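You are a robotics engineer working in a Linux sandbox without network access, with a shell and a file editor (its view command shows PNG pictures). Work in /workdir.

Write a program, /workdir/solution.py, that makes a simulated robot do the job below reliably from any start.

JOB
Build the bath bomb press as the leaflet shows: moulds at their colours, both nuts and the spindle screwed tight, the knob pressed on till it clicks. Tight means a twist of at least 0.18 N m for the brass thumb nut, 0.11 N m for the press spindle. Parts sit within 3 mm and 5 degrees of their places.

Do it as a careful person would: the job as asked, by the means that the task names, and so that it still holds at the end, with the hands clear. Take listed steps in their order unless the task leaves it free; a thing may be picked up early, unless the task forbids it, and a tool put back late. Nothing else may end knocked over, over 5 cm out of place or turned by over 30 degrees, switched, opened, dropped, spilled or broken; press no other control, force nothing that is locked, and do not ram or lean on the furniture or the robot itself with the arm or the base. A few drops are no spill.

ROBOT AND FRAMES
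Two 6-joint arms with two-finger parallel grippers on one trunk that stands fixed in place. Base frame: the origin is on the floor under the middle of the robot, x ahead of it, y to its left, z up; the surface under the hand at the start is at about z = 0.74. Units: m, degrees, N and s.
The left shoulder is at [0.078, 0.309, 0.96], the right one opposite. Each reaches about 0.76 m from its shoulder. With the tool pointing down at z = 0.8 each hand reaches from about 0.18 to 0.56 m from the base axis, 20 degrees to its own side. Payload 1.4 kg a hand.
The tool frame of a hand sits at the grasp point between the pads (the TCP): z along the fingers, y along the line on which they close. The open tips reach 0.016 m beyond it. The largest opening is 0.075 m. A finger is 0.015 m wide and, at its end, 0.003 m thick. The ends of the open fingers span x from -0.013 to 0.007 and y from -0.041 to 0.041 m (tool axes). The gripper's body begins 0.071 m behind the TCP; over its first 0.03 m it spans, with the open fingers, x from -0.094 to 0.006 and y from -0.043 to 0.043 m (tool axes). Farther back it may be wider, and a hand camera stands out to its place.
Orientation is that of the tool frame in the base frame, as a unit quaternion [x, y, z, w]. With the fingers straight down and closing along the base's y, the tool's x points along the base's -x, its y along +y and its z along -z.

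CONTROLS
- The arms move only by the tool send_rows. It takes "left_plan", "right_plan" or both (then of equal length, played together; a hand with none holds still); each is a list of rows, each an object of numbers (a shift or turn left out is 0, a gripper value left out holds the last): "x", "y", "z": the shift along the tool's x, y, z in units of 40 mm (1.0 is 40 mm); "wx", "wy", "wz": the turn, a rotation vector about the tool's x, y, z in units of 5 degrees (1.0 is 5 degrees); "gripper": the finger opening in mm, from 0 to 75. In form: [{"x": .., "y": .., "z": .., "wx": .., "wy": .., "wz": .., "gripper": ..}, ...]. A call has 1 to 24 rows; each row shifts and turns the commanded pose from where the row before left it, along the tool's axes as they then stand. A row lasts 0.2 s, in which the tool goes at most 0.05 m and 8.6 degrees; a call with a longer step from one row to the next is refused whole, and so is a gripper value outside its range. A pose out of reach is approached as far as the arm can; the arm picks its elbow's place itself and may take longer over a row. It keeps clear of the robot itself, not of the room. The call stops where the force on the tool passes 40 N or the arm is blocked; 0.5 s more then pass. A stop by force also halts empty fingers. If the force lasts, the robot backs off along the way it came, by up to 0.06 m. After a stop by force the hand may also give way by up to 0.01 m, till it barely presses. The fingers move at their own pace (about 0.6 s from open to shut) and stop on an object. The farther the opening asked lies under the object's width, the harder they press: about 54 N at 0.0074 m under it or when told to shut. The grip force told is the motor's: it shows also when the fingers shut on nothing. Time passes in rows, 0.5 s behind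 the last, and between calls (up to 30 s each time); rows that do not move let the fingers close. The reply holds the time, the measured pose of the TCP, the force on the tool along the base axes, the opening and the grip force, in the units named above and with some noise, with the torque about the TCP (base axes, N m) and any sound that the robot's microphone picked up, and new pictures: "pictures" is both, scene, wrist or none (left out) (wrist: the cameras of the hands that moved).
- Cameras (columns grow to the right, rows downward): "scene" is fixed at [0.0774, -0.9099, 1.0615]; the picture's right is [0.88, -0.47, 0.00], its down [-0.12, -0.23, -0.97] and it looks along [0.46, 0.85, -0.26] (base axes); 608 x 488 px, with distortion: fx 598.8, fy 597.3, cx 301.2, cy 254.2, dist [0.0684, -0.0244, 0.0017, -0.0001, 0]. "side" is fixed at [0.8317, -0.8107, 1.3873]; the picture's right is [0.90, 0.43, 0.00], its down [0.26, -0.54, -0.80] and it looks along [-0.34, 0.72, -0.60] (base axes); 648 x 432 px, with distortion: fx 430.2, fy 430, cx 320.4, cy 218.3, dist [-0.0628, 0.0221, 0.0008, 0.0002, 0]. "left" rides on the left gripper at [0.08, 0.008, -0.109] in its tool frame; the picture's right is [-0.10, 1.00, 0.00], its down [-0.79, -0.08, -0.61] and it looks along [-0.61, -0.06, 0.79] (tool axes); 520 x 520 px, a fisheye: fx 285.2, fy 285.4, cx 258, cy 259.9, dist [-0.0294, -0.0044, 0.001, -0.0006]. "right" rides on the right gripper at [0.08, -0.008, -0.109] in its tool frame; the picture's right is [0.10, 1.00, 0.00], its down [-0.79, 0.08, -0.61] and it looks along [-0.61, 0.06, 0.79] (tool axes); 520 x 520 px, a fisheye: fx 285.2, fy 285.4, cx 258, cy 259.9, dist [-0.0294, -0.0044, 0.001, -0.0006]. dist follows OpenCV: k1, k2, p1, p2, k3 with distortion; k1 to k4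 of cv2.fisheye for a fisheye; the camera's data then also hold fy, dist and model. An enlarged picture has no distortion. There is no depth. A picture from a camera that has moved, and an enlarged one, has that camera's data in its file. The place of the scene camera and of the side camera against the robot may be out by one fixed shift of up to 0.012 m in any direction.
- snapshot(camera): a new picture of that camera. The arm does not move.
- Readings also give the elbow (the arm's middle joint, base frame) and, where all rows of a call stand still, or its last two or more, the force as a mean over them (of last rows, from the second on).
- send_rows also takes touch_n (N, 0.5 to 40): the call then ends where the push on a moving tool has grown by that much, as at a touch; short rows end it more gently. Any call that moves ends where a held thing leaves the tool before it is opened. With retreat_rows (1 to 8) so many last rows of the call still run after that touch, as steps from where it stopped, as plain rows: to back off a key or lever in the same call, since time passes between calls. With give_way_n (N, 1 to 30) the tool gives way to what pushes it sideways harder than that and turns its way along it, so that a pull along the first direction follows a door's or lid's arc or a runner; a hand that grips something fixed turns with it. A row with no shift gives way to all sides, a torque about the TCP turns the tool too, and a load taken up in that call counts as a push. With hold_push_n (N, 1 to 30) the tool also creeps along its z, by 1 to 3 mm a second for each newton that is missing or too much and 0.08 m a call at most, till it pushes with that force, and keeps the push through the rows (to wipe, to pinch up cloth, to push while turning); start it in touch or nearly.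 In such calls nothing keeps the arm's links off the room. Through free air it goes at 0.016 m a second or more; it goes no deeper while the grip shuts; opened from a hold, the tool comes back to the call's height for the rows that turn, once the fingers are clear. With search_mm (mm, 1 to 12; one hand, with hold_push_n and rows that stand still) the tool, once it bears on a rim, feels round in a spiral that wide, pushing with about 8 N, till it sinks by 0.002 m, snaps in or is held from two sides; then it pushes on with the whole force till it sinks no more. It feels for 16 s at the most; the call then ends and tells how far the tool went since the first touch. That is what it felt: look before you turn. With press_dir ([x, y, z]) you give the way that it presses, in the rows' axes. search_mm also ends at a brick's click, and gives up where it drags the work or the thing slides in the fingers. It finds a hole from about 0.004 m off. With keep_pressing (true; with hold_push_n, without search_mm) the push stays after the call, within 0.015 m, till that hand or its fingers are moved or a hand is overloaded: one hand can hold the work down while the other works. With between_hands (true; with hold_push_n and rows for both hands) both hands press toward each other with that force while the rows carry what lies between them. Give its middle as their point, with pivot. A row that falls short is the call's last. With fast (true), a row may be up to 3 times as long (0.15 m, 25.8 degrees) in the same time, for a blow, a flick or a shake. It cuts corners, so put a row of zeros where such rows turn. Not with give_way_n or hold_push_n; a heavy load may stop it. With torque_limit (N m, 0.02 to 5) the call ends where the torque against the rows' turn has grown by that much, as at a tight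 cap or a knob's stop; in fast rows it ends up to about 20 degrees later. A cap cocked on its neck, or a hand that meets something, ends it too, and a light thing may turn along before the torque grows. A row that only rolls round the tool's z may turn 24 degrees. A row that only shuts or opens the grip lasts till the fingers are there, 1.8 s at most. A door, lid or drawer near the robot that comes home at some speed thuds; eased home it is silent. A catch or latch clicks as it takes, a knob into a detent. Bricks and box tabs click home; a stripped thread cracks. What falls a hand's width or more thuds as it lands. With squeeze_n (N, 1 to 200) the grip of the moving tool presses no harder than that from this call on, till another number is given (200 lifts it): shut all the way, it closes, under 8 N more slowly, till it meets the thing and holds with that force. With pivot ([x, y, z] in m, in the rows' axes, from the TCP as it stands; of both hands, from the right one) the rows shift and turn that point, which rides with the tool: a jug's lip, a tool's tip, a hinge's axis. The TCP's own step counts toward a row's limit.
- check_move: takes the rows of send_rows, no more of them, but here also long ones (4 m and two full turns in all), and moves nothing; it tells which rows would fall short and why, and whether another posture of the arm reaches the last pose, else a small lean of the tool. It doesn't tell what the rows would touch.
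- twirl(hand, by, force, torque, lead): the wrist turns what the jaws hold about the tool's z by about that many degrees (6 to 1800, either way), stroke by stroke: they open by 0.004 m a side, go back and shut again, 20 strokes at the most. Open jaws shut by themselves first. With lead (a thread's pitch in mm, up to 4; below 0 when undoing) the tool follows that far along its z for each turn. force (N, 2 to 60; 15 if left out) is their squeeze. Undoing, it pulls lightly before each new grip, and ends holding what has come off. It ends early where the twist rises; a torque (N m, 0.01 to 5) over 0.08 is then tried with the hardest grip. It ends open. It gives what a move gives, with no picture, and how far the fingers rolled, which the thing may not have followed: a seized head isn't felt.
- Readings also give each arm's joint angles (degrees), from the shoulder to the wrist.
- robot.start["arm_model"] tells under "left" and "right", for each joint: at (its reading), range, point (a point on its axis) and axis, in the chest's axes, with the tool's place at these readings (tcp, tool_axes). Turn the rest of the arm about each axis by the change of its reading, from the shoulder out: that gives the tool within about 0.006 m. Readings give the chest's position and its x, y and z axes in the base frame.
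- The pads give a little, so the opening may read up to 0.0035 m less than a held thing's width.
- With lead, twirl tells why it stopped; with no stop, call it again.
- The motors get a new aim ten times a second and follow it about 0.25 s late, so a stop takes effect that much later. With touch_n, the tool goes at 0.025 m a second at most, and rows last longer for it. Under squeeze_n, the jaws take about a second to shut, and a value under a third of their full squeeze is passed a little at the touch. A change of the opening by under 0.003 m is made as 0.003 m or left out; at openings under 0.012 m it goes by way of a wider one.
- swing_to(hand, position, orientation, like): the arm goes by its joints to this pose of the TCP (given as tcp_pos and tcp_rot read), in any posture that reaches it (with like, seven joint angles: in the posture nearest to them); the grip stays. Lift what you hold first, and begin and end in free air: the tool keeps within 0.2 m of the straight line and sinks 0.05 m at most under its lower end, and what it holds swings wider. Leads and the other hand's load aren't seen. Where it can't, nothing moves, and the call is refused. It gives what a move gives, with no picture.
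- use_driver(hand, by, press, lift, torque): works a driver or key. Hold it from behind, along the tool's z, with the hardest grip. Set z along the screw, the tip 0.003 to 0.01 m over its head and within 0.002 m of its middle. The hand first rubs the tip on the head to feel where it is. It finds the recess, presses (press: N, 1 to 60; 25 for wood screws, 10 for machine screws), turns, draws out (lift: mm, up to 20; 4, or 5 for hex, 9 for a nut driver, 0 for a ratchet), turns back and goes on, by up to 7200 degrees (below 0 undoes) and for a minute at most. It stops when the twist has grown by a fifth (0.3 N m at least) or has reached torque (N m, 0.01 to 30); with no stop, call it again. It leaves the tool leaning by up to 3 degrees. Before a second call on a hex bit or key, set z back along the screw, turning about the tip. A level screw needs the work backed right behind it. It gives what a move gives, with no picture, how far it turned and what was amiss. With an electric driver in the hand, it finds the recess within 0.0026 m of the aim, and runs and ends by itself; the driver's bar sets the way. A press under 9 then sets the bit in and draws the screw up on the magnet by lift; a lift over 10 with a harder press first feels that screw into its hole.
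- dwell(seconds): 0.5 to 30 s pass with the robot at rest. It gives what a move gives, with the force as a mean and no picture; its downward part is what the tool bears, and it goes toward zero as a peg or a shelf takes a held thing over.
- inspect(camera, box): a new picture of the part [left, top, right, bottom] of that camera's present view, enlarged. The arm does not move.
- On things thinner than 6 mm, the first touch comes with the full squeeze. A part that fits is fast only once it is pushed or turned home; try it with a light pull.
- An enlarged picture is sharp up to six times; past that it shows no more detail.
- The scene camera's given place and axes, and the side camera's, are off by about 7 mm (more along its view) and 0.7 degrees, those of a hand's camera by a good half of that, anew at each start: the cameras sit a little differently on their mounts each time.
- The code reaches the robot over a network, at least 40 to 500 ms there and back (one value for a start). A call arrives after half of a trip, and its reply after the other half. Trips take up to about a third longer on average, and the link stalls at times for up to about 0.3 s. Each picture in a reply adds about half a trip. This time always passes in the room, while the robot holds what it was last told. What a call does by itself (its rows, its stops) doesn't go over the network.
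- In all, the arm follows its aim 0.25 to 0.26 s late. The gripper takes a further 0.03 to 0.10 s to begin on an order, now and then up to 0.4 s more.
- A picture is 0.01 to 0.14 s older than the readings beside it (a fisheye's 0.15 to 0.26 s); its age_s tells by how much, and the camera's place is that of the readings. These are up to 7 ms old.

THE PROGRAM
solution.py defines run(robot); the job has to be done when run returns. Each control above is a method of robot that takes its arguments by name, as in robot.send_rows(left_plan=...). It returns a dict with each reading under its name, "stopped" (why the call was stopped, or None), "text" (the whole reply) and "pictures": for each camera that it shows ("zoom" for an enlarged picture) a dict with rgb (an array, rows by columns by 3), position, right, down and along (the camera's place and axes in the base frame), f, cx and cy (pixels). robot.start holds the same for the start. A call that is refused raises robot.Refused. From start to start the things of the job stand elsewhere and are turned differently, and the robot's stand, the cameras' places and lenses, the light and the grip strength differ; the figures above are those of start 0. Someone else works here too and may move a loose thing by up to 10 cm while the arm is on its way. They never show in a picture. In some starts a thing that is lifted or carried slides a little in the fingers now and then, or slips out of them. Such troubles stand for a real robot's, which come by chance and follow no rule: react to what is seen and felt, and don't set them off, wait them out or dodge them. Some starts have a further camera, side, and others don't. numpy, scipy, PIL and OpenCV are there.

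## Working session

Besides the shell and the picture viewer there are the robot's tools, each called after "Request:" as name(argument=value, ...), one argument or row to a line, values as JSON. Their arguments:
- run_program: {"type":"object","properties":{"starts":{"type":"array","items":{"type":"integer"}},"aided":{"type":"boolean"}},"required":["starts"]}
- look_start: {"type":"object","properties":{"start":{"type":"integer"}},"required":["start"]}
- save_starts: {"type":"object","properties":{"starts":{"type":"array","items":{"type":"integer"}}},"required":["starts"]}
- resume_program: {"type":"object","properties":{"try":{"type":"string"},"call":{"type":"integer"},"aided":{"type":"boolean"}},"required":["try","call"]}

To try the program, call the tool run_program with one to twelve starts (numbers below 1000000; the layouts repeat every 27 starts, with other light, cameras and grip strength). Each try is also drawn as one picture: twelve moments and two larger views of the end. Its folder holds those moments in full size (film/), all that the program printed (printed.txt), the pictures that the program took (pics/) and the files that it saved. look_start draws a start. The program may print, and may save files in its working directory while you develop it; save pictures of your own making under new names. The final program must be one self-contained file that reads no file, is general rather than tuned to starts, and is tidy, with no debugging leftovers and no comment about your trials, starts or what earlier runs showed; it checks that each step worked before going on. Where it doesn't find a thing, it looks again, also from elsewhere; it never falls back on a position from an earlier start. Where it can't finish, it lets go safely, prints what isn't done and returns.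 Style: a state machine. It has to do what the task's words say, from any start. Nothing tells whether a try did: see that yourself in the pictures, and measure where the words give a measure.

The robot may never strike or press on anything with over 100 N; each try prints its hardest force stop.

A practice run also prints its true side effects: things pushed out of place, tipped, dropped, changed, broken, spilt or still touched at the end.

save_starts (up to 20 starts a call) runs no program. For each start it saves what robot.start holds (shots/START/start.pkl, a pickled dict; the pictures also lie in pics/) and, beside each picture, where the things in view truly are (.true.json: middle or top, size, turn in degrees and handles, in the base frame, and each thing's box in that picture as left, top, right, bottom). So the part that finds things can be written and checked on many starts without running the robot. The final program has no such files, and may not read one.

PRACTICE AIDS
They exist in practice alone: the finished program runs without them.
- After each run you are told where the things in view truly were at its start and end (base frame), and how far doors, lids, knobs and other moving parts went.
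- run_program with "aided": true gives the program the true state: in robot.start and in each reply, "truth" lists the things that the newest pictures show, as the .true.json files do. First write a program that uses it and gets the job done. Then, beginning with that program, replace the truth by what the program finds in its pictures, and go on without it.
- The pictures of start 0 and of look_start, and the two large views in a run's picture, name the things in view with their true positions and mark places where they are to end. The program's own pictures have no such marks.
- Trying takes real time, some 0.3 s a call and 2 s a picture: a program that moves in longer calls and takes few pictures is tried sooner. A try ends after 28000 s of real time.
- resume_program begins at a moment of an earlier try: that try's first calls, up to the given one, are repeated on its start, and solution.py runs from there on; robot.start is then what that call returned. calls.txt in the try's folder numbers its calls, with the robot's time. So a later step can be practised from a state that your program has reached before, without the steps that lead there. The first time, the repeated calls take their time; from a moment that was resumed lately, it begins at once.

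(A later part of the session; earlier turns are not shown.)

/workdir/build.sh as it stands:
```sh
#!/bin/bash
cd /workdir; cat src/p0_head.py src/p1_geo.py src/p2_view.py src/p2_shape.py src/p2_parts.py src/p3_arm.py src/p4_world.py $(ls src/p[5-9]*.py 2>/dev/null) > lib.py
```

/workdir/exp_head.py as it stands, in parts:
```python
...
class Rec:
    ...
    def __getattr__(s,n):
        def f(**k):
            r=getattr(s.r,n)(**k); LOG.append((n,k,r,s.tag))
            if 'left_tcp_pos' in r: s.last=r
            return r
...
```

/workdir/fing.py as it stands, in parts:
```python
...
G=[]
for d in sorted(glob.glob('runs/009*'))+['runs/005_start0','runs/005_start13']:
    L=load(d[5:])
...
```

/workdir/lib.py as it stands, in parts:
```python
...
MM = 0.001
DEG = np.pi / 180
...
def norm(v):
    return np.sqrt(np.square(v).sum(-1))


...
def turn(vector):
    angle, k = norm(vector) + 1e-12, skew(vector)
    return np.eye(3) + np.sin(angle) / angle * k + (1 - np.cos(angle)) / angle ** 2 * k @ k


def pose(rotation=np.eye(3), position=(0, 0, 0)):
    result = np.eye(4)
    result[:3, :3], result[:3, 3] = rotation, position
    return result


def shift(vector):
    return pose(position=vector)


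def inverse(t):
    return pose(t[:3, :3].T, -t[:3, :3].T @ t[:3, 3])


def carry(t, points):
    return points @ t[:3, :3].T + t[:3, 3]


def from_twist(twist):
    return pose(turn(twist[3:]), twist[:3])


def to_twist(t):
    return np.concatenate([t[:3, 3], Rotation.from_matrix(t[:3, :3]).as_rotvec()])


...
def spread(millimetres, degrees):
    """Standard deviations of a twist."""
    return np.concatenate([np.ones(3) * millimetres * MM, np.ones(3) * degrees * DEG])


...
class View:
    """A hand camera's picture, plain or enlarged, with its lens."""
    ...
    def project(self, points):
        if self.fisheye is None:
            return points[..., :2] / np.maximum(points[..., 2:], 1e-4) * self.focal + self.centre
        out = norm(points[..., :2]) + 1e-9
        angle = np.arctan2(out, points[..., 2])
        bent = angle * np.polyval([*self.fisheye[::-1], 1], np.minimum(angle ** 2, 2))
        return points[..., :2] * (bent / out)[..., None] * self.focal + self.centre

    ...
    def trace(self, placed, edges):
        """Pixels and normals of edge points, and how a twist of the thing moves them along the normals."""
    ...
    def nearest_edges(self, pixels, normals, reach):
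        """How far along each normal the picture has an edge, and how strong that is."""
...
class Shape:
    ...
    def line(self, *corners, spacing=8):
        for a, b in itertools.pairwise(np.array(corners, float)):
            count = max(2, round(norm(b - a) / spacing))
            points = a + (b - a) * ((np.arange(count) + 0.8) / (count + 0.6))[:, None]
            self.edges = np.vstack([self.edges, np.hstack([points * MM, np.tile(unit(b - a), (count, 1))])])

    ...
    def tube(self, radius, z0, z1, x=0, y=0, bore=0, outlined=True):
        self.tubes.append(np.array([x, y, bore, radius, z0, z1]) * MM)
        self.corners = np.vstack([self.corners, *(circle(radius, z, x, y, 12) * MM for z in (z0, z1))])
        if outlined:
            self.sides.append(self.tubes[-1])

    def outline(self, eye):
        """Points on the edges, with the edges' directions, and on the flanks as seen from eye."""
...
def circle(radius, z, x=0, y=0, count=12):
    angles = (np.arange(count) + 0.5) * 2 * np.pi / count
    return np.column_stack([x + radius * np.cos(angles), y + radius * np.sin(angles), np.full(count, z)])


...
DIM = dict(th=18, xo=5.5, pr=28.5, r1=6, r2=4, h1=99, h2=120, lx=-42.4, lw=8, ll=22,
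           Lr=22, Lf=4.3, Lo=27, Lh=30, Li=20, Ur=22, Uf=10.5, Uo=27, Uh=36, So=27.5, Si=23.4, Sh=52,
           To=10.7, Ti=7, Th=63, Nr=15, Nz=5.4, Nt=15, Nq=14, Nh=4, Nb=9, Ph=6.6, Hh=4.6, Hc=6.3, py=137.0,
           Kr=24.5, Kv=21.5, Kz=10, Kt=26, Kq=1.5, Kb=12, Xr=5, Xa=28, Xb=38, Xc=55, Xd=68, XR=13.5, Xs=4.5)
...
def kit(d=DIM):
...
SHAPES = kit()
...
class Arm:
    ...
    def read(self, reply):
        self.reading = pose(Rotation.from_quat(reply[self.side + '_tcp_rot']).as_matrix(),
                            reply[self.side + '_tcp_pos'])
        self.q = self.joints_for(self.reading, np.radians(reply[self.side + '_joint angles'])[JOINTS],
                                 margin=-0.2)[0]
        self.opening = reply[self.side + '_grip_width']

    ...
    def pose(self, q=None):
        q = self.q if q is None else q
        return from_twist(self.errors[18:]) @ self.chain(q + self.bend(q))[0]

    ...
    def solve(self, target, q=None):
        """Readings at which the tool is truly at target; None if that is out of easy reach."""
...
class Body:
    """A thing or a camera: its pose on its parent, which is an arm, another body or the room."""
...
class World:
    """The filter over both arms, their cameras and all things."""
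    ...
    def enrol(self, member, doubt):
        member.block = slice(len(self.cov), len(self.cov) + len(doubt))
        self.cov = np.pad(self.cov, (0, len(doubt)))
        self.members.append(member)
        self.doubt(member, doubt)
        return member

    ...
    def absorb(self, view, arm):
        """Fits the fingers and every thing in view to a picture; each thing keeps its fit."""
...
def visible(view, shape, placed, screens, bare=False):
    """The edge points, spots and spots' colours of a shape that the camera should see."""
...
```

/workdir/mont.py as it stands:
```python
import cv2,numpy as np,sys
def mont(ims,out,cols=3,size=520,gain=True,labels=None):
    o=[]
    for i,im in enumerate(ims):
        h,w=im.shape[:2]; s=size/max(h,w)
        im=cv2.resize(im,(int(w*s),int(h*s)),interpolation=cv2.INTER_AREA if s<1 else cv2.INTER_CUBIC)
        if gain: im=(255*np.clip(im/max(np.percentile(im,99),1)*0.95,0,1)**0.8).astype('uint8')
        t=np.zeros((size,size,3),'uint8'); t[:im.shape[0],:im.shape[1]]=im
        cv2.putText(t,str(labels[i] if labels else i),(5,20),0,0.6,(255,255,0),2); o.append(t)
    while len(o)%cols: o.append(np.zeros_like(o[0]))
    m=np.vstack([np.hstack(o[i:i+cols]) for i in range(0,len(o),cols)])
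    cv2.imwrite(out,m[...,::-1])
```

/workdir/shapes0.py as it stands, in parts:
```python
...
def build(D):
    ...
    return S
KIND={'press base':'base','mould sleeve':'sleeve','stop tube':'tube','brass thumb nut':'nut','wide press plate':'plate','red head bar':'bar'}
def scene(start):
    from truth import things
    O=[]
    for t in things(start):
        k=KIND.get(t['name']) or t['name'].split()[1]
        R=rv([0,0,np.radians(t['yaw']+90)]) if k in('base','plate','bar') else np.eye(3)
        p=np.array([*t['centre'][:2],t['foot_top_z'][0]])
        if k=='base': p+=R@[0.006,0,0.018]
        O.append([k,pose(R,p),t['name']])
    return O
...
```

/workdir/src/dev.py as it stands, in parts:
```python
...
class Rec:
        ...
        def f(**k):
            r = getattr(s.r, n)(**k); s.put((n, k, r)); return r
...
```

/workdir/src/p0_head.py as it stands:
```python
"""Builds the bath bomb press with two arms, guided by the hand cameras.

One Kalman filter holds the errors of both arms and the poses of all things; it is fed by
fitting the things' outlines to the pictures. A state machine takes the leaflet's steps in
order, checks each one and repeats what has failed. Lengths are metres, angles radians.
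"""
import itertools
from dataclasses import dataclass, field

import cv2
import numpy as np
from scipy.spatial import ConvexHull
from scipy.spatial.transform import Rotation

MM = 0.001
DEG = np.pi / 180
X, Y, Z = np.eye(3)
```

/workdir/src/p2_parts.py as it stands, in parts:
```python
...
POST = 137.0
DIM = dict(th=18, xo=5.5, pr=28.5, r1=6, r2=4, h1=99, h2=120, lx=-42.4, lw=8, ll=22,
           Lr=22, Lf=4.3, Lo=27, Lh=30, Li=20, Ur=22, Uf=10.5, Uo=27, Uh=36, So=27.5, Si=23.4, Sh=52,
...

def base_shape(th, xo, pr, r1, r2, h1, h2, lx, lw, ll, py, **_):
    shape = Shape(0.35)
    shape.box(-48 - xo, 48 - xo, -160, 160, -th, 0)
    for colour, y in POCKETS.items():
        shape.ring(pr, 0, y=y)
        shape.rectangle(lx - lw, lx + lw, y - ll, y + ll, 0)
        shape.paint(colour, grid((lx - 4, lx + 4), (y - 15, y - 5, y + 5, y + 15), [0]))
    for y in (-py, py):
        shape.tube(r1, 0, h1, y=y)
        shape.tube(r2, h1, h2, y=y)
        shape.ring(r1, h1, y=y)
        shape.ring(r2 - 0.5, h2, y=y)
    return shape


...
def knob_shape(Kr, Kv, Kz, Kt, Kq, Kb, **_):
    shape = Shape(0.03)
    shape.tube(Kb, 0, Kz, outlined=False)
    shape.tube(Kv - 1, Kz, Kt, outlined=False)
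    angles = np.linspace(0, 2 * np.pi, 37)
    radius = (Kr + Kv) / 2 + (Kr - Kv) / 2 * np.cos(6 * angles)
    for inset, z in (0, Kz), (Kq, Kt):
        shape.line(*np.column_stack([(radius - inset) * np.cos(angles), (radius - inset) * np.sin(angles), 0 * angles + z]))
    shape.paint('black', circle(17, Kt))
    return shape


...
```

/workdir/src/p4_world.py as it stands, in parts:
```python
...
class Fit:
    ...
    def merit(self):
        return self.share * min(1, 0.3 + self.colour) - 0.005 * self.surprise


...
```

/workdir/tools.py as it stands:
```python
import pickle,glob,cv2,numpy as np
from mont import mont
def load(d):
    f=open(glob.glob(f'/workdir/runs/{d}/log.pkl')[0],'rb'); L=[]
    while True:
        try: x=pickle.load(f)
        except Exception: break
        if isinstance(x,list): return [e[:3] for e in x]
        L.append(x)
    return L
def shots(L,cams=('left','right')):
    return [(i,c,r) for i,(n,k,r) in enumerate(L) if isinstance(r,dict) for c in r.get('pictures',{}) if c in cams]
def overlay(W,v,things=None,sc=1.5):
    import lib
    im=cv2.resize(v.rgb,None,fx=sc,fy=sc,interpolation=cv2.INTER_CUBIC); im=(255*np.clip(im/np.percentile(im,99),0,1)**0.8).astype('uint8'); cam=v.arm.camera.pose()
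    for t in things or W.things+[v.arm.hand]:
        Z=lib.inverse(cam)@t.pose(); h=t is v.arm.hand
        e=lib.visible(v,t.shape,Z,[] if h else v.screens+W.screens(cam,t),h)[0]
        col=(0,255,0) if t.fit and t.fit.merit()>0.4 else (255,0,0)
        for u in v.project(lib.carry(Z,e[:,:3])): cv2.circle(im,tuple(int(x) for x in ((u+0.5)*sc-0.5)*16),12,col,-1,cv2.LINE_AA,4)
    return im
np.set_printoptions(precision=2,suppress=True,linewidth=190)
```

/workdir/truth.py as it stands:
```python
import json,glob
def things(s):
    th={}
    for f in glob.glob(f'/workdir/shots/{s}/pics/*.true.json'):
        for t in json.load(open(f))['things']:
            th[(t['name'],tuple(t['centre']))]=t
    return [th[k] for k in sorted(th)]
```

```bash
cd /workdir; cat >> tools.py <<'E'
KIND={'press base':'base','mould sleeve':'sleeve','stop tube':'tube','brass thumb nut':'nut','wide press plate':'plate','red head bar':'bar'}
def truth_poses(start):
    from truth import things
    from lib import turn,pose,Z,DEG
    O=[]
    for t in things(start%27):
        k=KIND.get(t['name'],t['name']); R=turn(Z*(t['yaw']+90)*DEG) if k in('base','plate','bar') else np.eye(3)
        p=np.array([*t['centre'][:2],t['foot_top_z'][0]])
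        if k=='base': p+=R@[0.0055,0,0.018]
        O.append((k,pose(R,p)))
    return sorted(O,key=lambda o:o[0]!='base')
def replay_truth(d,extra=()):
    """views with camera poses in the true frame"""
    import lib
    L=load(d); W=lib.World(L[0][2]); V=[]
    for k,T in truth_poses(int(d.split('start')[1])):
        W.things.append(W.enrol(lib.Body(k,lib.SHAPES[k],None,T),lib.spread((0.4,0.4,0.15),(0.05,0.05,0.3 if k in('base','plate','bar') else 0))))
    last=L[0][2]
    for i,(n,k,r) in enumerate(L):
        if 'left_tcp_pos' in r: last=r
        for c,p in r.get('pictures',{}).items():
            side=k.get('camera') if c=='zoom' else c
            if side not in('left','right') or i==0: continue
            for a in W.arms: a.read(last)
            v=lib.View(p); a=W.arms[side=='right']; W.absorb(v,a); v.eye=a.camera.pose(); v.i=i; v.fits=[(t,t.fit) for t in W.things if t.fit]; V.append(v)
    return W,V
def rays(v,uv):
    d=(np.asarray(uv,float)-v.centre)/v.focal
    if v.fisheye is None: return np.concatenate([d,np.ones_like(d[...,:1])],-1)
    r=np.linalg.norm(d,axis=-1,keepdims=True)+1e-9; t=r.copy()
    for _ in range(6): t=r/np.polyval([*v.fisheye[::-1],1],t*t)
    return np.concatenate([d/r*np.sin(t),np.cos(t)],-1)
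def hit(v,uv,val,ax=2):
    d=rays(v,uv)@v.eye[:3,:3].T; o=v.eye[:3,3]; return o+d*((val-o[ax])/d[...,ax])[...,None]
def ortho(v,x0,x1,y0,y1,z,res=0.0005):
    import lib
    g=np.stack(np.meshgrid(np.arange(x1,x0,-res),np.arange(y1,y0,-res),indexing='ij'),-1); P=np.dstack([g,np.full(g.shape[:2],z)])
    u=v.project(lib.carry(lib.inverse(v.eye),P)).astype('float32'); return cv2.remap(v.rgb,u[...,0],u[...,1],cv2.INTER_CUBIC)
E
cat > t3.py <<'E'
from lib import *
from tools import *
W,V=replay_truth('007_start0')
for v in V: print(v.i,v.eye[:3,3]*1000,*['%s:%.2f/%.0f'%(t.name[:6],f.share,f.surprise) for t,f in v.fits][:9]) if v.i<24 else 0
V={v.i:v for v in V}; s=520/480
for i,px in ((3,(331,264)),(6,(319,262)),(9,(340,211))): print(hit(V[i],np.array(px)*s,0.74)*1000)
p=hit(V[9],np.array((340,211))*s,0.74)
for nm,px in (('thr0',(338,268)),('head0',(336,290)),('head1',(335,341)),('stubtop',(333,398))): print(nm,hit(V[9],np.array(px)*s,p[0]-{'thr0':.005,'head0':.0135,'head1':.0125,'stubtop':-0.003}[nm],0)*1000)
print('knob',hit(V[12],np.array((296,270))*s,0.77)*1000,hit(V[15],np.array((295,283))*s,0.77)*1000,hit(V[12],np.array((296,270))*s,0.765)*1000,hit(V[15],np.array((295,283))*s,0.765)*1000, hit(V[12],np.array((315,140))*s,0.77)*1000)
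pickle.dump(V,open('V7.pkl','wb'))
E
export OMP_NUM_THREADS=1; python3 t3.py
```

```text
2 [ 414.97 -505.58  944.84] nut:0.80/1 nut:0.85/4 bar:0.98/2 tube:0.98/0 tube:0.81/1 plate:0.96/4
3 [ 414.97 -505.58  944.84]
5 [ 447.34 -506.46  915.88]
6 [ 447.34 -506.46  915.88]
8 [ 379.41 -482.99  892.41] nut:0.87/4 bar:0.74/0 tube:0.85/1 tube:0.79/0
9 [ 379.41 -482.99  892.41]
11 [ 377.78 -445.43  943.89] base:0.87/5 nut:0.90/0 nut:0.83/1 bar:0.89/1 tube:0.90/4 tube:0.96/1 plate:0.93/9
12 [ 377.79 -445.43  943.89]
14 [ 283.6  -437.27  832.19] base:0.76/2 nut:0.86/2 bar:0.79/0 tube:0.96/2 plate:0.81/7
15 [ 283.6  -437.28  832.2 ]
17 [ 301.13 -319.01  818.4 ] base:0.63/3 nut:0.88/5 nut:0.76/1 sleeve:0.79/1 bar:0.69/1 tube:0.92/1 plate:0.67/0
18 [ 301.07 -319.02  818.37] nut:0.43/0
19 [ 301.   -319.05  818.38] nut:0.61/0 nut:0.48/0 tube:0.64/1
21 [ 427.35 -317.64  938.22] base:0.83/3 nut:0.62/1 nut:0.69/0 bar:0.88/1 tube:0.99/0 tube:0.86/1 plate:0.92/0
22 [ 427.35 -317.64  938.22] nut:0.22/0
23 [ 427.35 -317.63  938.23] tube:0.20/0
[ 602.55 -501.42  740.  ]
[ 602.53 -500.67  740.  ]
[ 603.14 -501.73  740.  ]
thr0 [ 598.14 -501.13  763.19]
head0 [ 589.64 -500.71  775.31]
head1 [ 590.64 -500.43  790.76]
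stubtop [ 606.14 -501.54  801.65]
knob [ 478.1  -430.96  770.  ] [ 471.13 -429.99  770.  ] [ 480.98 -430.54  765.  ] [ 486.2 -429.4  765. ] [ 455.45 -430.84  770.  ]
```

```bash
cd /workdir; cat > dims.py <<'E'
from lib import *
from tools import *
def fitdims(D,names,items,build,reaches=(3,2,1.5,1,0.7,0.7),psig=spread((2,2,0.1),(0,0,5))+1e-6):
    """items: [kind,pose,views]; reach in mm"""
    D=dict(D); D0=dict(D); P0=[it[1] for it in items]
    for reach in reaches:
        n=len(names); N=n+6*len(items); H=np.zeros((N,N)); b=np.zeros(N); S=build(D); Sd=[build({**D,k:D[k]+0.002}) for k in names]; R=[]
        for j,(k,T,views) in enumerate(items):
            idx=np.r_[:n,n+6*j:n+6*j+6]
            for v in views:
                Zp=inverse(v.eye)@T; eye=inverse(Zp)[:3,3]; E=S[k].outline(eye); vis=visible(v,S[k],Zp,v.screens+getattr(v,'others',{}).get(j,[]))[0]
                ok=(abs(E[:,None,:3]-vis[None,:,:3]).sum(2)<1e-9).any(1)
                if ok.sum()<10: continue
                px,nr,G=v.trace(Zp,E[ok]); sc=v.focal[0]/norm(Zp[:3,3])*MM; rp=max(1.5,reach*sc); off,st=v.nearest_edges(px,nr,rp)
                W=np.minimum(st/0.4,1)*(st>0.08)/(1+(off/(0.35*rp))**2)/(0.5**2+(0.15*sc)**2); J=np.zeros((len(px),n+6)); J[:,n:]=G
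                for a,s in enumerate(Sd):
                    E2=s[k].outline(eye)
                    if len(E2)==len(E): J[:,a]=((v.project(carry(Zp,E2[ok,:3]))-px)*nr).sum(1)/0.002
                H[np.ix_(idx,idx)]+=J.T@(J*W[:,None]); b[idx]+=J.T@(W*off); R.append(off[st>0.08]/sc)
            q=idx[n:]; H[q,q]+=1/psig**2; b[q]-=to_twist(inverse(P0[j])@T)/psig**2
        H[np.arange(n),np.arange(n)]+=0.25; b[:n]-=0.25*np.array([D[k]-D0[k] for k in names]); d=np.linalg.solve(H,b)
        for a,k in enumerate(names): D[k]+=d[a]
        for j,it in enumerate(items): it[1]=it[1]@from_twist(d[n+6*j:n+6*j+6])
    print('med mm %.2f'%np.median(abs(np.concatenate(R))),{k:round(float(D[k]),2) for k in names})
    return D
def show(v,S,T,sc=1):
    im=cv2.resize(v.rgb,None,fx=sc,fy=sc,interpolation=cv2.INTER_CUBIC); Zp=inverse(v.eye)@T
    for u in v.project(carry(Zp,visible(v,S,Zp,v.screens)[0][:,:3])): cv2.circle(im,tuple(int(x) for x in ((u+0.5)*sc-0.5)*16),20,(255,0,0),-1,cv2.LINE_AA,4)
    return im
E
cat > t3.py <<'E'
from dims import *
V=pickle.load(open('V7.pkl','rb')); D=dict(DIM,Xa=23,Xb=35.3,Xc=50.8,Xd=61.6,Kt=27,Kz=12)
sp=[['spindle',shift((0.603,-0.5012,0.74)),[V[i] for i in (3,6,9)]]]
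D=fitdims(D,['Xr','Xb','Xc','Xd','XR','Xs'],sp,kit); print(sp[0][1][:3,3])
kn=[['knob',shift((0.4795,-0.4305,0.744)),[V[i] for i in (12,15)]]]
D=fitdims(D,['Kr','Kv','Kz','Kt','Kq'],kn,kit); print(kn[0][1][:3,3])
nu=[['nut',shift((0.48,-0.295,0.744)),[V[i] for i in (18,22,19)]]]
D=fitdims(D,['Nr','Nz','Nt','Nq','Nh'],nu,kit); print(nu[0][1][:3,3])
tu=[['tube',shift((0.56,-0.3,0.744)),[V[i] for i in (19,23)]]]
D=fitdims(D,['To','Ti','Th'],tu,kit); print(tu[0][1][:3,3])
T=truth_poses(0); ba=[['base',T[0][1],[V[i] for i in V if 26<i<46]]]
D=fitdims(D,['th','xo','pr','r1','r2','h1','h2','lx','lw','ll','py'],ba,kit,(1,1,0.7,0.7),spread(0.5,(0.02,0.02,0.3))); print(ba[0][1][:3,3])
pl=[[k,t,[V[i] for i in (35,36,37)]] for k,t in T if k in('plate','bar')]
D=fitdims(D,['Ph','Hh','Hc','py'],pl,kit,(1,1,0.7,0.7),spread(0.5,(0.02,0.02,0.3)))
mo=[[k,t,[V[i] for i in V if i>48]] for k,t in T if 'mould' in k or k=='sleeve']
D=fitdims(D,'Lr Lf Lo Lh Ur Uf Uo Uh So Si Sh'.split(),mo,kit,(1,1,0.7,0.7),spread((1,1,0.1),0.01))
S=kit(D); mont([show(V[i],S[it[0]],it[1]) for i,it in ((9,sp[0]),(12,kn[0]),(15,kn[0]),(18,nu[0]),(28,ba[0]),(31,ba[0]))],'v/a.png',3,520)
E
export OMP_NUM_THREADS=1; python3 t3.py
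```

```text
med mm 0.23 {'Xr': 4.57, 'Xb': 35.1, 'Xc': 50.86, 'Xd': 61.06, 'XR': 14.01, 'Xs': 3.86}
[ 0.6  -0.5   0.74]
med mm 0.19 {'Kr': 26.42, 'Kv': 22.44, 'Kz': 9.19, 'Kt': 26.12, 'Kq': 0.99}
[ 0.48 -0.43  0.74]
med mm 0.15 {'Nr': 14.57, 'Nz': 5.23, 'Nt': 14.82, 'Nq': 14.17, 'Nh': 4.35}
[ 0.48 -0.29  0.74]
med mm 0.11 {'To': 10.53, 'Ti': 6.68, 'Th': 63.24}
[ 0.56 -0.3   0.74]
med mm 0.35 {'th': 19.07, 'xo': 5.38, 'pr': 28.14, 'r1': 5.87, 'r2': 3.99, 'h1': 98.18, 'h2': 119.61, 'lx': -42.13, 'lw': 8.02, 'll': 22.1, 'py': 137.4}
[ 0.47 -0.07  0.76]
med mm 0.25 {'Ph': 6.91, 'Hh': 4.75, 'Hc': 6.33, 'py': 136.88}
med mm 0.30 {'Lr': 21.72, 'Lf': 5.09, 'Lo': 26.97, 'Lh': 29.51, 'Ur': 22.05, 'Uf': 9.48, 'Uo': 26.97, 'Uh': 35.15, 'So': 27.34, 'Si': 24.14, 'Sh': 51.94}
```

View /workdir/v/a.png

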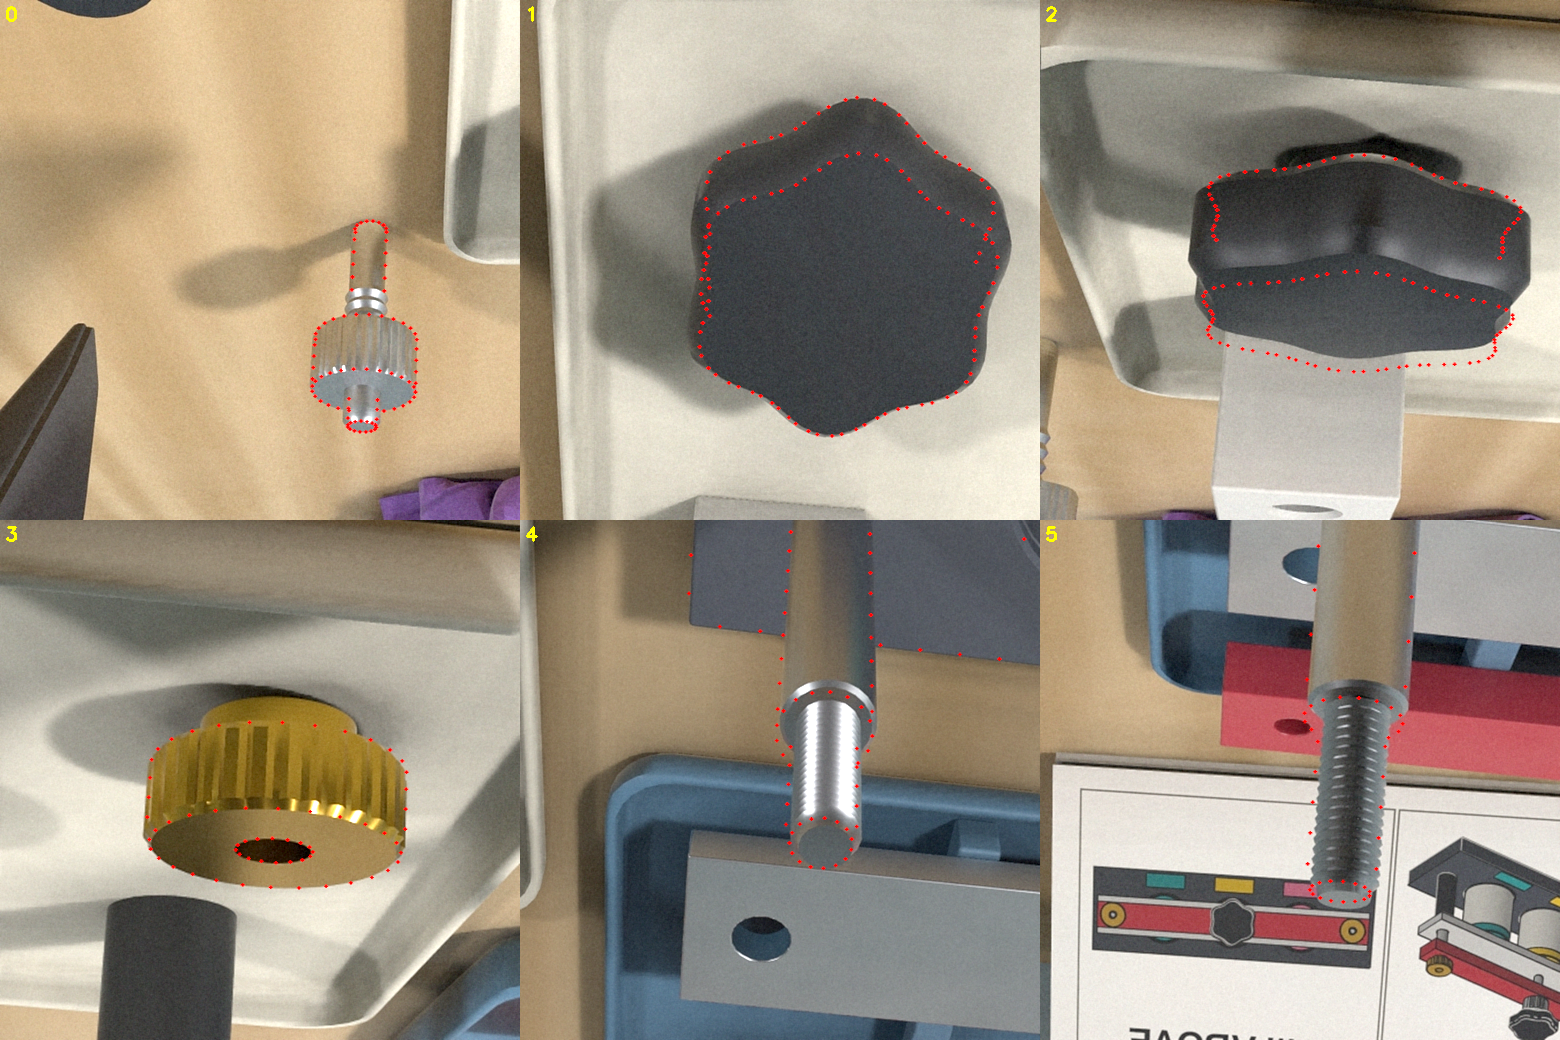

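```bash
cd /workdir; cat > t3.py <<'E'
from dims import *
from truth import things
print({t['name']:t['size'] for t in things(4)})
V=pickle.load(open('V7.pkl','rb')); D=dict(DIM,Kt=24,Kz=8,Kr=28,Kv=24,Kq=1.7)
kn=[['knob',shift((0.480,-0.4305,0.744)),[V[i] for i in (12,15)]]]
D=fitdims(D,['Kr','Kv','Kz','Kt','Kq'],kn,kit,(1.5,1,1,0.7,0.5)); print(kn[0][1][:3,3]*1000)
T=truth_poses(0)
mo=[[k,t,[V[i] for i in V if i>48]] for k,t in T if 'mould' in k or k=='sleeve']
D=fitdims(D,'Lr Lf Lo Lh Ur Uf Uo Uh So Si Sh'.split(),mo,kit,(1,1,0.7,0.7),spread((1,1,0.1),0.01))
S=kit(D); g=lambda n,y: min([m for m in mo if m[0]==n],key=lambda m:abs(m[1][1,3]-y))
print([i for i in V if i>42 and V[i].fisheye is None])
mont([show(V[i],S[it[0]],it[1]) for i,it in ((12,kn[0]),(15,kn[0]),(54,g('pink lower mould',0)),(57,g('yellow upper mould',0)),(61,g('sleeve',0.19)),(44,('base',T[0][1])))],'v/a.png',3,520)
E
export OMP_NUM_THREADS=1; python3 t3.py
```

```text
{'brass thumb nut': [0.03, 0.03, 0.015], 'mould sleeve': [0.055, 0.055, 0.052], 'pink lower mould': [0.054, 0.054, 0.03], 'pink upper mould': [0.054, 0.054, 0.036], 'press base': [0.32, 0.096, 0.139], 'red head bar': [0.31, 0.03, 0.014], 'stop tube': [0.022, 0.021, 0.063], 'teal lower mould': [0.054, 0.054, 0.03], 'teal upper mould': [0.054, 0.054, 0.036], 'wide press plate': [0.31, 0.044, 0.01], 'yellow lower mould': [0.054, 0.054, 0.03], 'yellow upper mould': [0.054, 0.054, 0.036]}
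med mm 0.20 {'Kr': 28.5, 'Kv': 24.79, 'Kz': 7.22, 'Kt': 23.43, 'Kq': 2.19}
[ 481.43 -430.46  744.  ]
med mm 0.30 {'Lr': 21.72, 'Lf': 5.09, 'Lo': 26.97, 'Lh': 29.51, 'Ur': 22.05, 'Uf': 9.48, 'Uo': 26.97, 'Uh': 35.15, 'So': 27.34, 'Si': 24.14, 'Sh': 51.94}
[44, 45, 50, 51, 54, 57, 58, 61]
```

View /workdir/v/a.png

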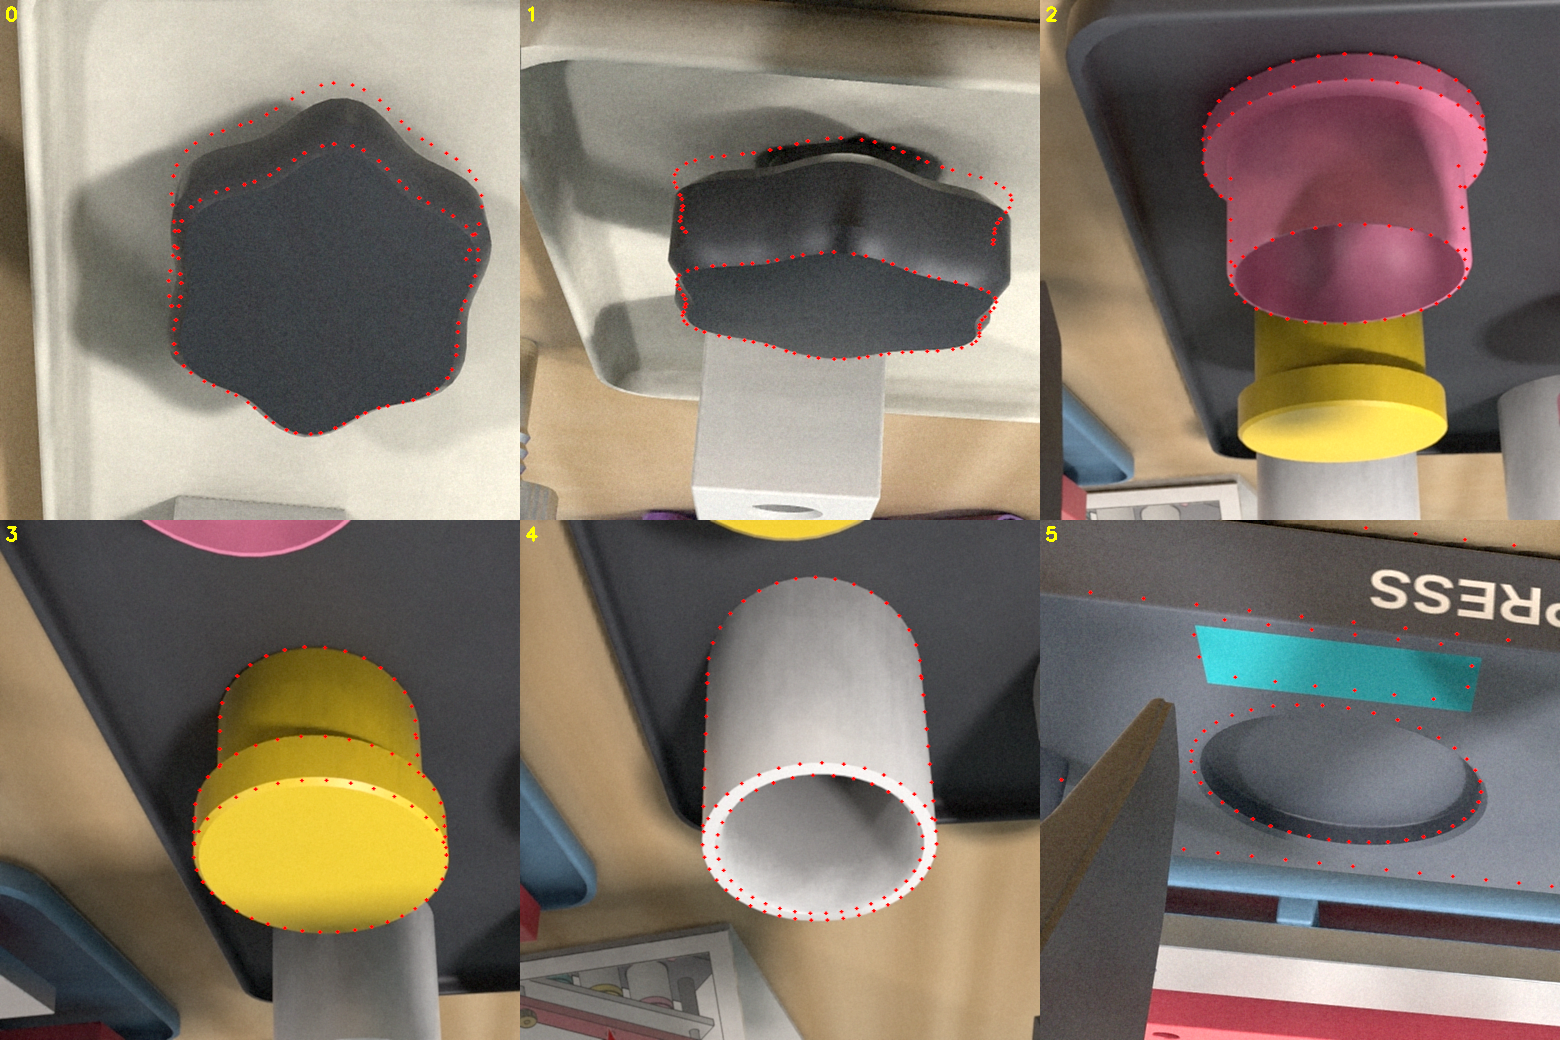

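```bash
cd /workdir; python3 - <<'E'
import re
s=open('src/p2_parts.py').read()
a=s.index('DIM = dict('); b=s.index('def base_shape')
s=s[:a]+'''DIM = dict(th=18.5, xo=5.5, pr=28.3, r1=6, r2=4, h1=97.5, h2=120.5, lx=-42.2, lw=8, ll=22,
           Lr=22, Lf=5, Lo=27, Lh=30, Ur=22, Uf=10, Uo=27, Uh=35.7, So=27.5, Si=23.5, Sh=52,
           To=10.6, Ti=6.7, Th=63, Nr=14.7, Nz=5.2, Nt=15, Nq=14.1, Nh=4.3, Nb=9, Ph=6.8, Hh=4.7, Hc=6.3, py=137.0,
           Kr=27.9, Kv=24.2, Kz=10.5, Kt=24, Kq=1.7, Kb=12, Xr=4.6, Xa=23, Xb=35, Xc=51, Xd=61, XR=14, Xs=4)


'''+s[b:]
s=s.replace("for inset, z in (0, Kz), (Kq, Kt):","for inset, z in (0, Kz), (0, Kt - Kq), (Kq, Kt):").replace("np.linspace(0, 2 * np.pi, 37)","np.linspace(0, 2 * np.pi, 25)").replace("shape.tube(Kv - 1, Kz, Kt, outlined=False)","shape.tube(Kv - 0.5, Kz, Kt, outlined=False)")
open('src/p2_parts.py','w').write(s)
E
./build.sh; cat > t3.py <<'E'
from dims import *
W,V=replay_truth('007_start0')
for v in V: print(v.i,v.eye[:3,3]*1000,*['%s:%.2f/%.0f'%(t.name[:6],f.share,f.surprise) for t,f in v.fits][:4]) if 24<v.i<47 else 0
print(W.things[0].local[:3,3]*1000,truth_poses(0)[0][1][:3,3]*1000,np.degrees(to_twist(W.things[0].local)[3:]))
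V={v.i:v for v in V}
mont([show(V[i],SHAPES['base'],W.things[0].local,2) for i in (43,44,45)],'v/a.png',3,520)
E
export OMP_NUM_THREADS=1; python3 t3.py
```

```text
25 [ 327.41 -260.03 1012.13] base:0.83/2 nut:0.84/1 nut:0.86/0 sleeve:0.85/2
27 [ 383.06 -212.95  997.41] base:0.83/2 nut:0.84/1 nut:0.86/0 sleeve:0.84/1
28 [ 382.98 -213.04  997.38] base:0.34/1 plate:0.53/4
30 [ 314.33 -215.81  935.79] base:0.90/1 nut:0.84/1 nut:0.81/0 sleeve:0.78/1
31 [ 314.25 -215.86  935.77] base:0.39/0 bar:0.43/2 plate:0.15/0
33 [ 453.35 -256.81  985.59] base:0.82/1 nut:0.82/0 nut:0.80/0 bar:0.98/1
35 [ 492.67 -221.53  905.21] nut:0.85/0 bar:0.94/1 tube:0.91/0 plate:0.84/3
36 [ 492.67 -221.53  905.2 ] plate:0.09/0
37 [ 492.66 -221.53  905.2 ] bar:0.10/1
39 [ 447.61 -255.37  984.03] base:0.80/3 nut:0.86/1 bar:0.97/1 tube:0.92/1
41 [ 284.84 -258.93 1054.33] base:0.82/1 nut:0.84/0 sleeve:0.72/2 sleeve:0.76/0
43 [ 285.34 -132.79  854.39] base:0.74/1 nut:0.90/0 nut:0.75/1 sleeve:0.81/1
44 [ 285.21 -132.88  854.38] base:0.24/0 plate:0.65/4
45 [ 285.19 -133.07  854.32] base:0.78/2 sleeve:0.74/1 sleeve:0.79/0 sleeve:0.85/0
[474.92 -67.76 758.93] [474.5 -68.  758. ] [-0.01  0.07 -0.12]
```

View /workdir/v/a.png

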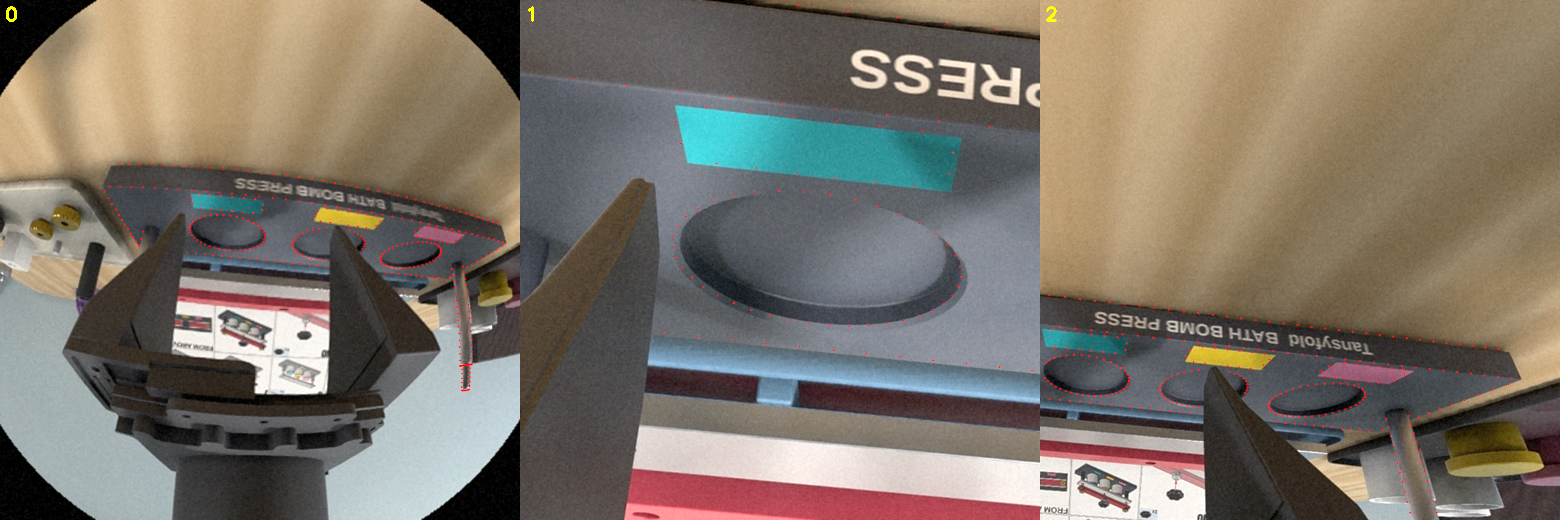

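```bash
cd /workdir; sed -i 's/th=18.5, xo=5.5/th=19, xo=5.5/; s/h2=120.5/h2=120/' src/p2_parts.py; sed -i 's/R@\[0.0055,0,0.018\]/R@[0.0055,0,0.019]/' tools.py; ./build.sh; cat > t3.py <<'E'
from dims import *
items=[]; ALL={}
for d in ['007_start0','005_start0','005_start13']+[x[5:] for x in sorted(glob.glob('runs/009*'))]:
    W,V=replay_truth(d); V=[v for v in V if v.fisheye is not None]
    for v in V: v.charts={}; v.others={}
    for t in W.things:
        vs=[v for v in V if any(tt is t and f.merit()>0.55 and norm(f.placed[:3,3])<0.3 for tt,f in v.fits)]
        if '009' not in d or d[-2:] in('27','32','33','46'):
            items.append([t.name,t.local,vs[:14],W.screens,t])
    if '009' in d: pickle.dump((W,V),open(f'/tmp/WV{d[-2:]}.pkl','wb'))
def sub(pred):
    out=[]
    for k,T,vs,scr,t in items:
        if pred(k) and vs:
            for v in vs: v.others[len(out)]=scr(v.eye,t)
            out.append([k,T,vs])
    return out
D=DIM; R=(1,0.7,0.7)
D=fitdims(D,['xo','pr','r1','r2','h1','h2','lx','lw','ll','py','th'],sub(lambda k:k=='base'),kit,R,spread((0.5,0.5,0.2),(0.02,0.02,0.3)))
D=fitdims(D,['Ph','Hh','Hc','py'],sub(lambda k:k in('plate','bar')),kit,R,spread(0.5,(0.02,0.02,0.3)))
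P=spread((1,1,0.1),0.01)
D=fitdims(D,'Lr Lf Lo Lh'.split(),sub(lambda k:'lower' in k),kit,R,P)
D=fitdims(D,'Ur Uf Uo Uh'.split(),sub(lambda k:'upper' in k),kit,R,P)
D=fitdims(D,'So Si Sh'.split(),sub(lambda k:'sleeve' in k),kit,R,P)
D=fitdims(D,'To Ti Th'.split(),sub(lambda k:'tube' in k),kit,R,P)
D=fitdims(D,'Nr Nz Nt Nq Nh'.split(),sub(lambda k:'nut' in k),kit,R,P)
E
export OMP_NUM_THREADS=1; time python3 t3.py
```

```text
med mm 0.27 {'xo': 5.45, 'pr': 28.29, 'r1': 5.88, 'r2': 3.76, 'h1': 97.38, 'h2': 119.73, 'lx': -42.29, 'lw': 8.02, 'll': 22.01, 'py': 136.96, 'th': 17.65}
med mm 0.20 {'Ph': 6.69, 'Hh': 4.55, 'Hc': 6.33, 'py': 136.94}
med mm 0.33 {'Lr': 21.85, 'Lf': 4.89, 'Lo': 27.1, 'Lh': 29.91}
med mm 0.22 {'Ur': 21.81, 'Uf': 9.4, 'Uo': 26.95, 'Uh': 35.2}
med mm 0.17 {'So': 27.3, 'Si': 24.02, 'Sh': 51.81}
med mm 0.13 {'To': 10.44, 'Ti': 6.58, 'Th': 63.16}
med mm 0.22 {'Nr': 14.47, 'Nz': 5.39, 'Nt': 14.98, 'Nq': 14.24, 'Nh': 4.12}
real	1m3.915s
user	0m59.954s
sys	0m3.904s
```

```bash
cd /workdir; cat > t4.py <<'E'
from dims import *
ims=[]
def gridim(v,x0,x1,y0,y1,z):
    im=ortho(v,x0,x1,y0,y1,z,0.0006); im=(255*np.clip(im/np.percentile(im,99.5),0,1)**0.9).astype('uint8')
    for x in np.arange(x0,x1,0.02): r=int((x1-x)/0.0006); cv2.line(im,(0,r),(12,r),(255,0,0)); cv2.putText(im,'%d'%round(x*1000),(14,r+4),0,0.35,(255,0,0))
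    for y in np.arange(y0,y1,0.04): c=int((y1-y)/0.0006); cv2.line(im,(c,0),(c,12),(255,0,0)); cv2.putText(im,'%d'%round(y*1000),(c-14,24),0,0.35,(255,0,0))
    t=np.zeros((440,700,3),'uint8'); t[:im.shape[0],:im.shape[1]]=im[:440,:700]; return t
W,V=pickle.load(open('/tmp/WV43.pkl','rb')); R=[v for v in V if v.arm.side=='right']
ims+=[gridim(R[3],0.40,0.66,-0.60,-0.2,0.752),gridim(R[0],0.40,0.66,-0.60,-0.2,0.752)]; print(R[3].eye[:3,3],R[0].eye[:3,3])
W,V=pickle.load(open('/tmp/WV41.pkl','rb')); R=[v for v in V if v.arm.side=='right']
ims+=[gridim(R[3],0.40,0.66,-0.60,-0.2,0.752),gridim(R[1],0.48,0.74,-0.28,0.14,0.755)]; print(R[3].eye[:3,3],R[1].eye[:3,3])
W,V=pickle.load(open('/tmp/WV28.pkl','rb')); R=[v for v in V if v.arm.side=='right']
ims+=[gridim(R[1],0.48,0.74,-0.34,0.08,0.755),gridim(R[2],0.48,0.74,-0.34,0.08,0.755)]; print(R[1].eye[:3,3],R[2].eye[:3,3])
cv2.imwrite('v/a.png',np.vstack([np.hstack(ims[i:i+2]) for i in (0,2,4)])[...,::-1])
E
export OMP_NUM_THREADS=1; python3 t4.py
```

```text
[ 0.39 -0.39  1.  ] [ 0.32 -0.16  1.04]
[ 0.39 -0.39  0.99] [ 0.38 -0.17  0.99]
[ 0.37 -0.15  1.  ] [ 0.4  -0.3   1.05]
```

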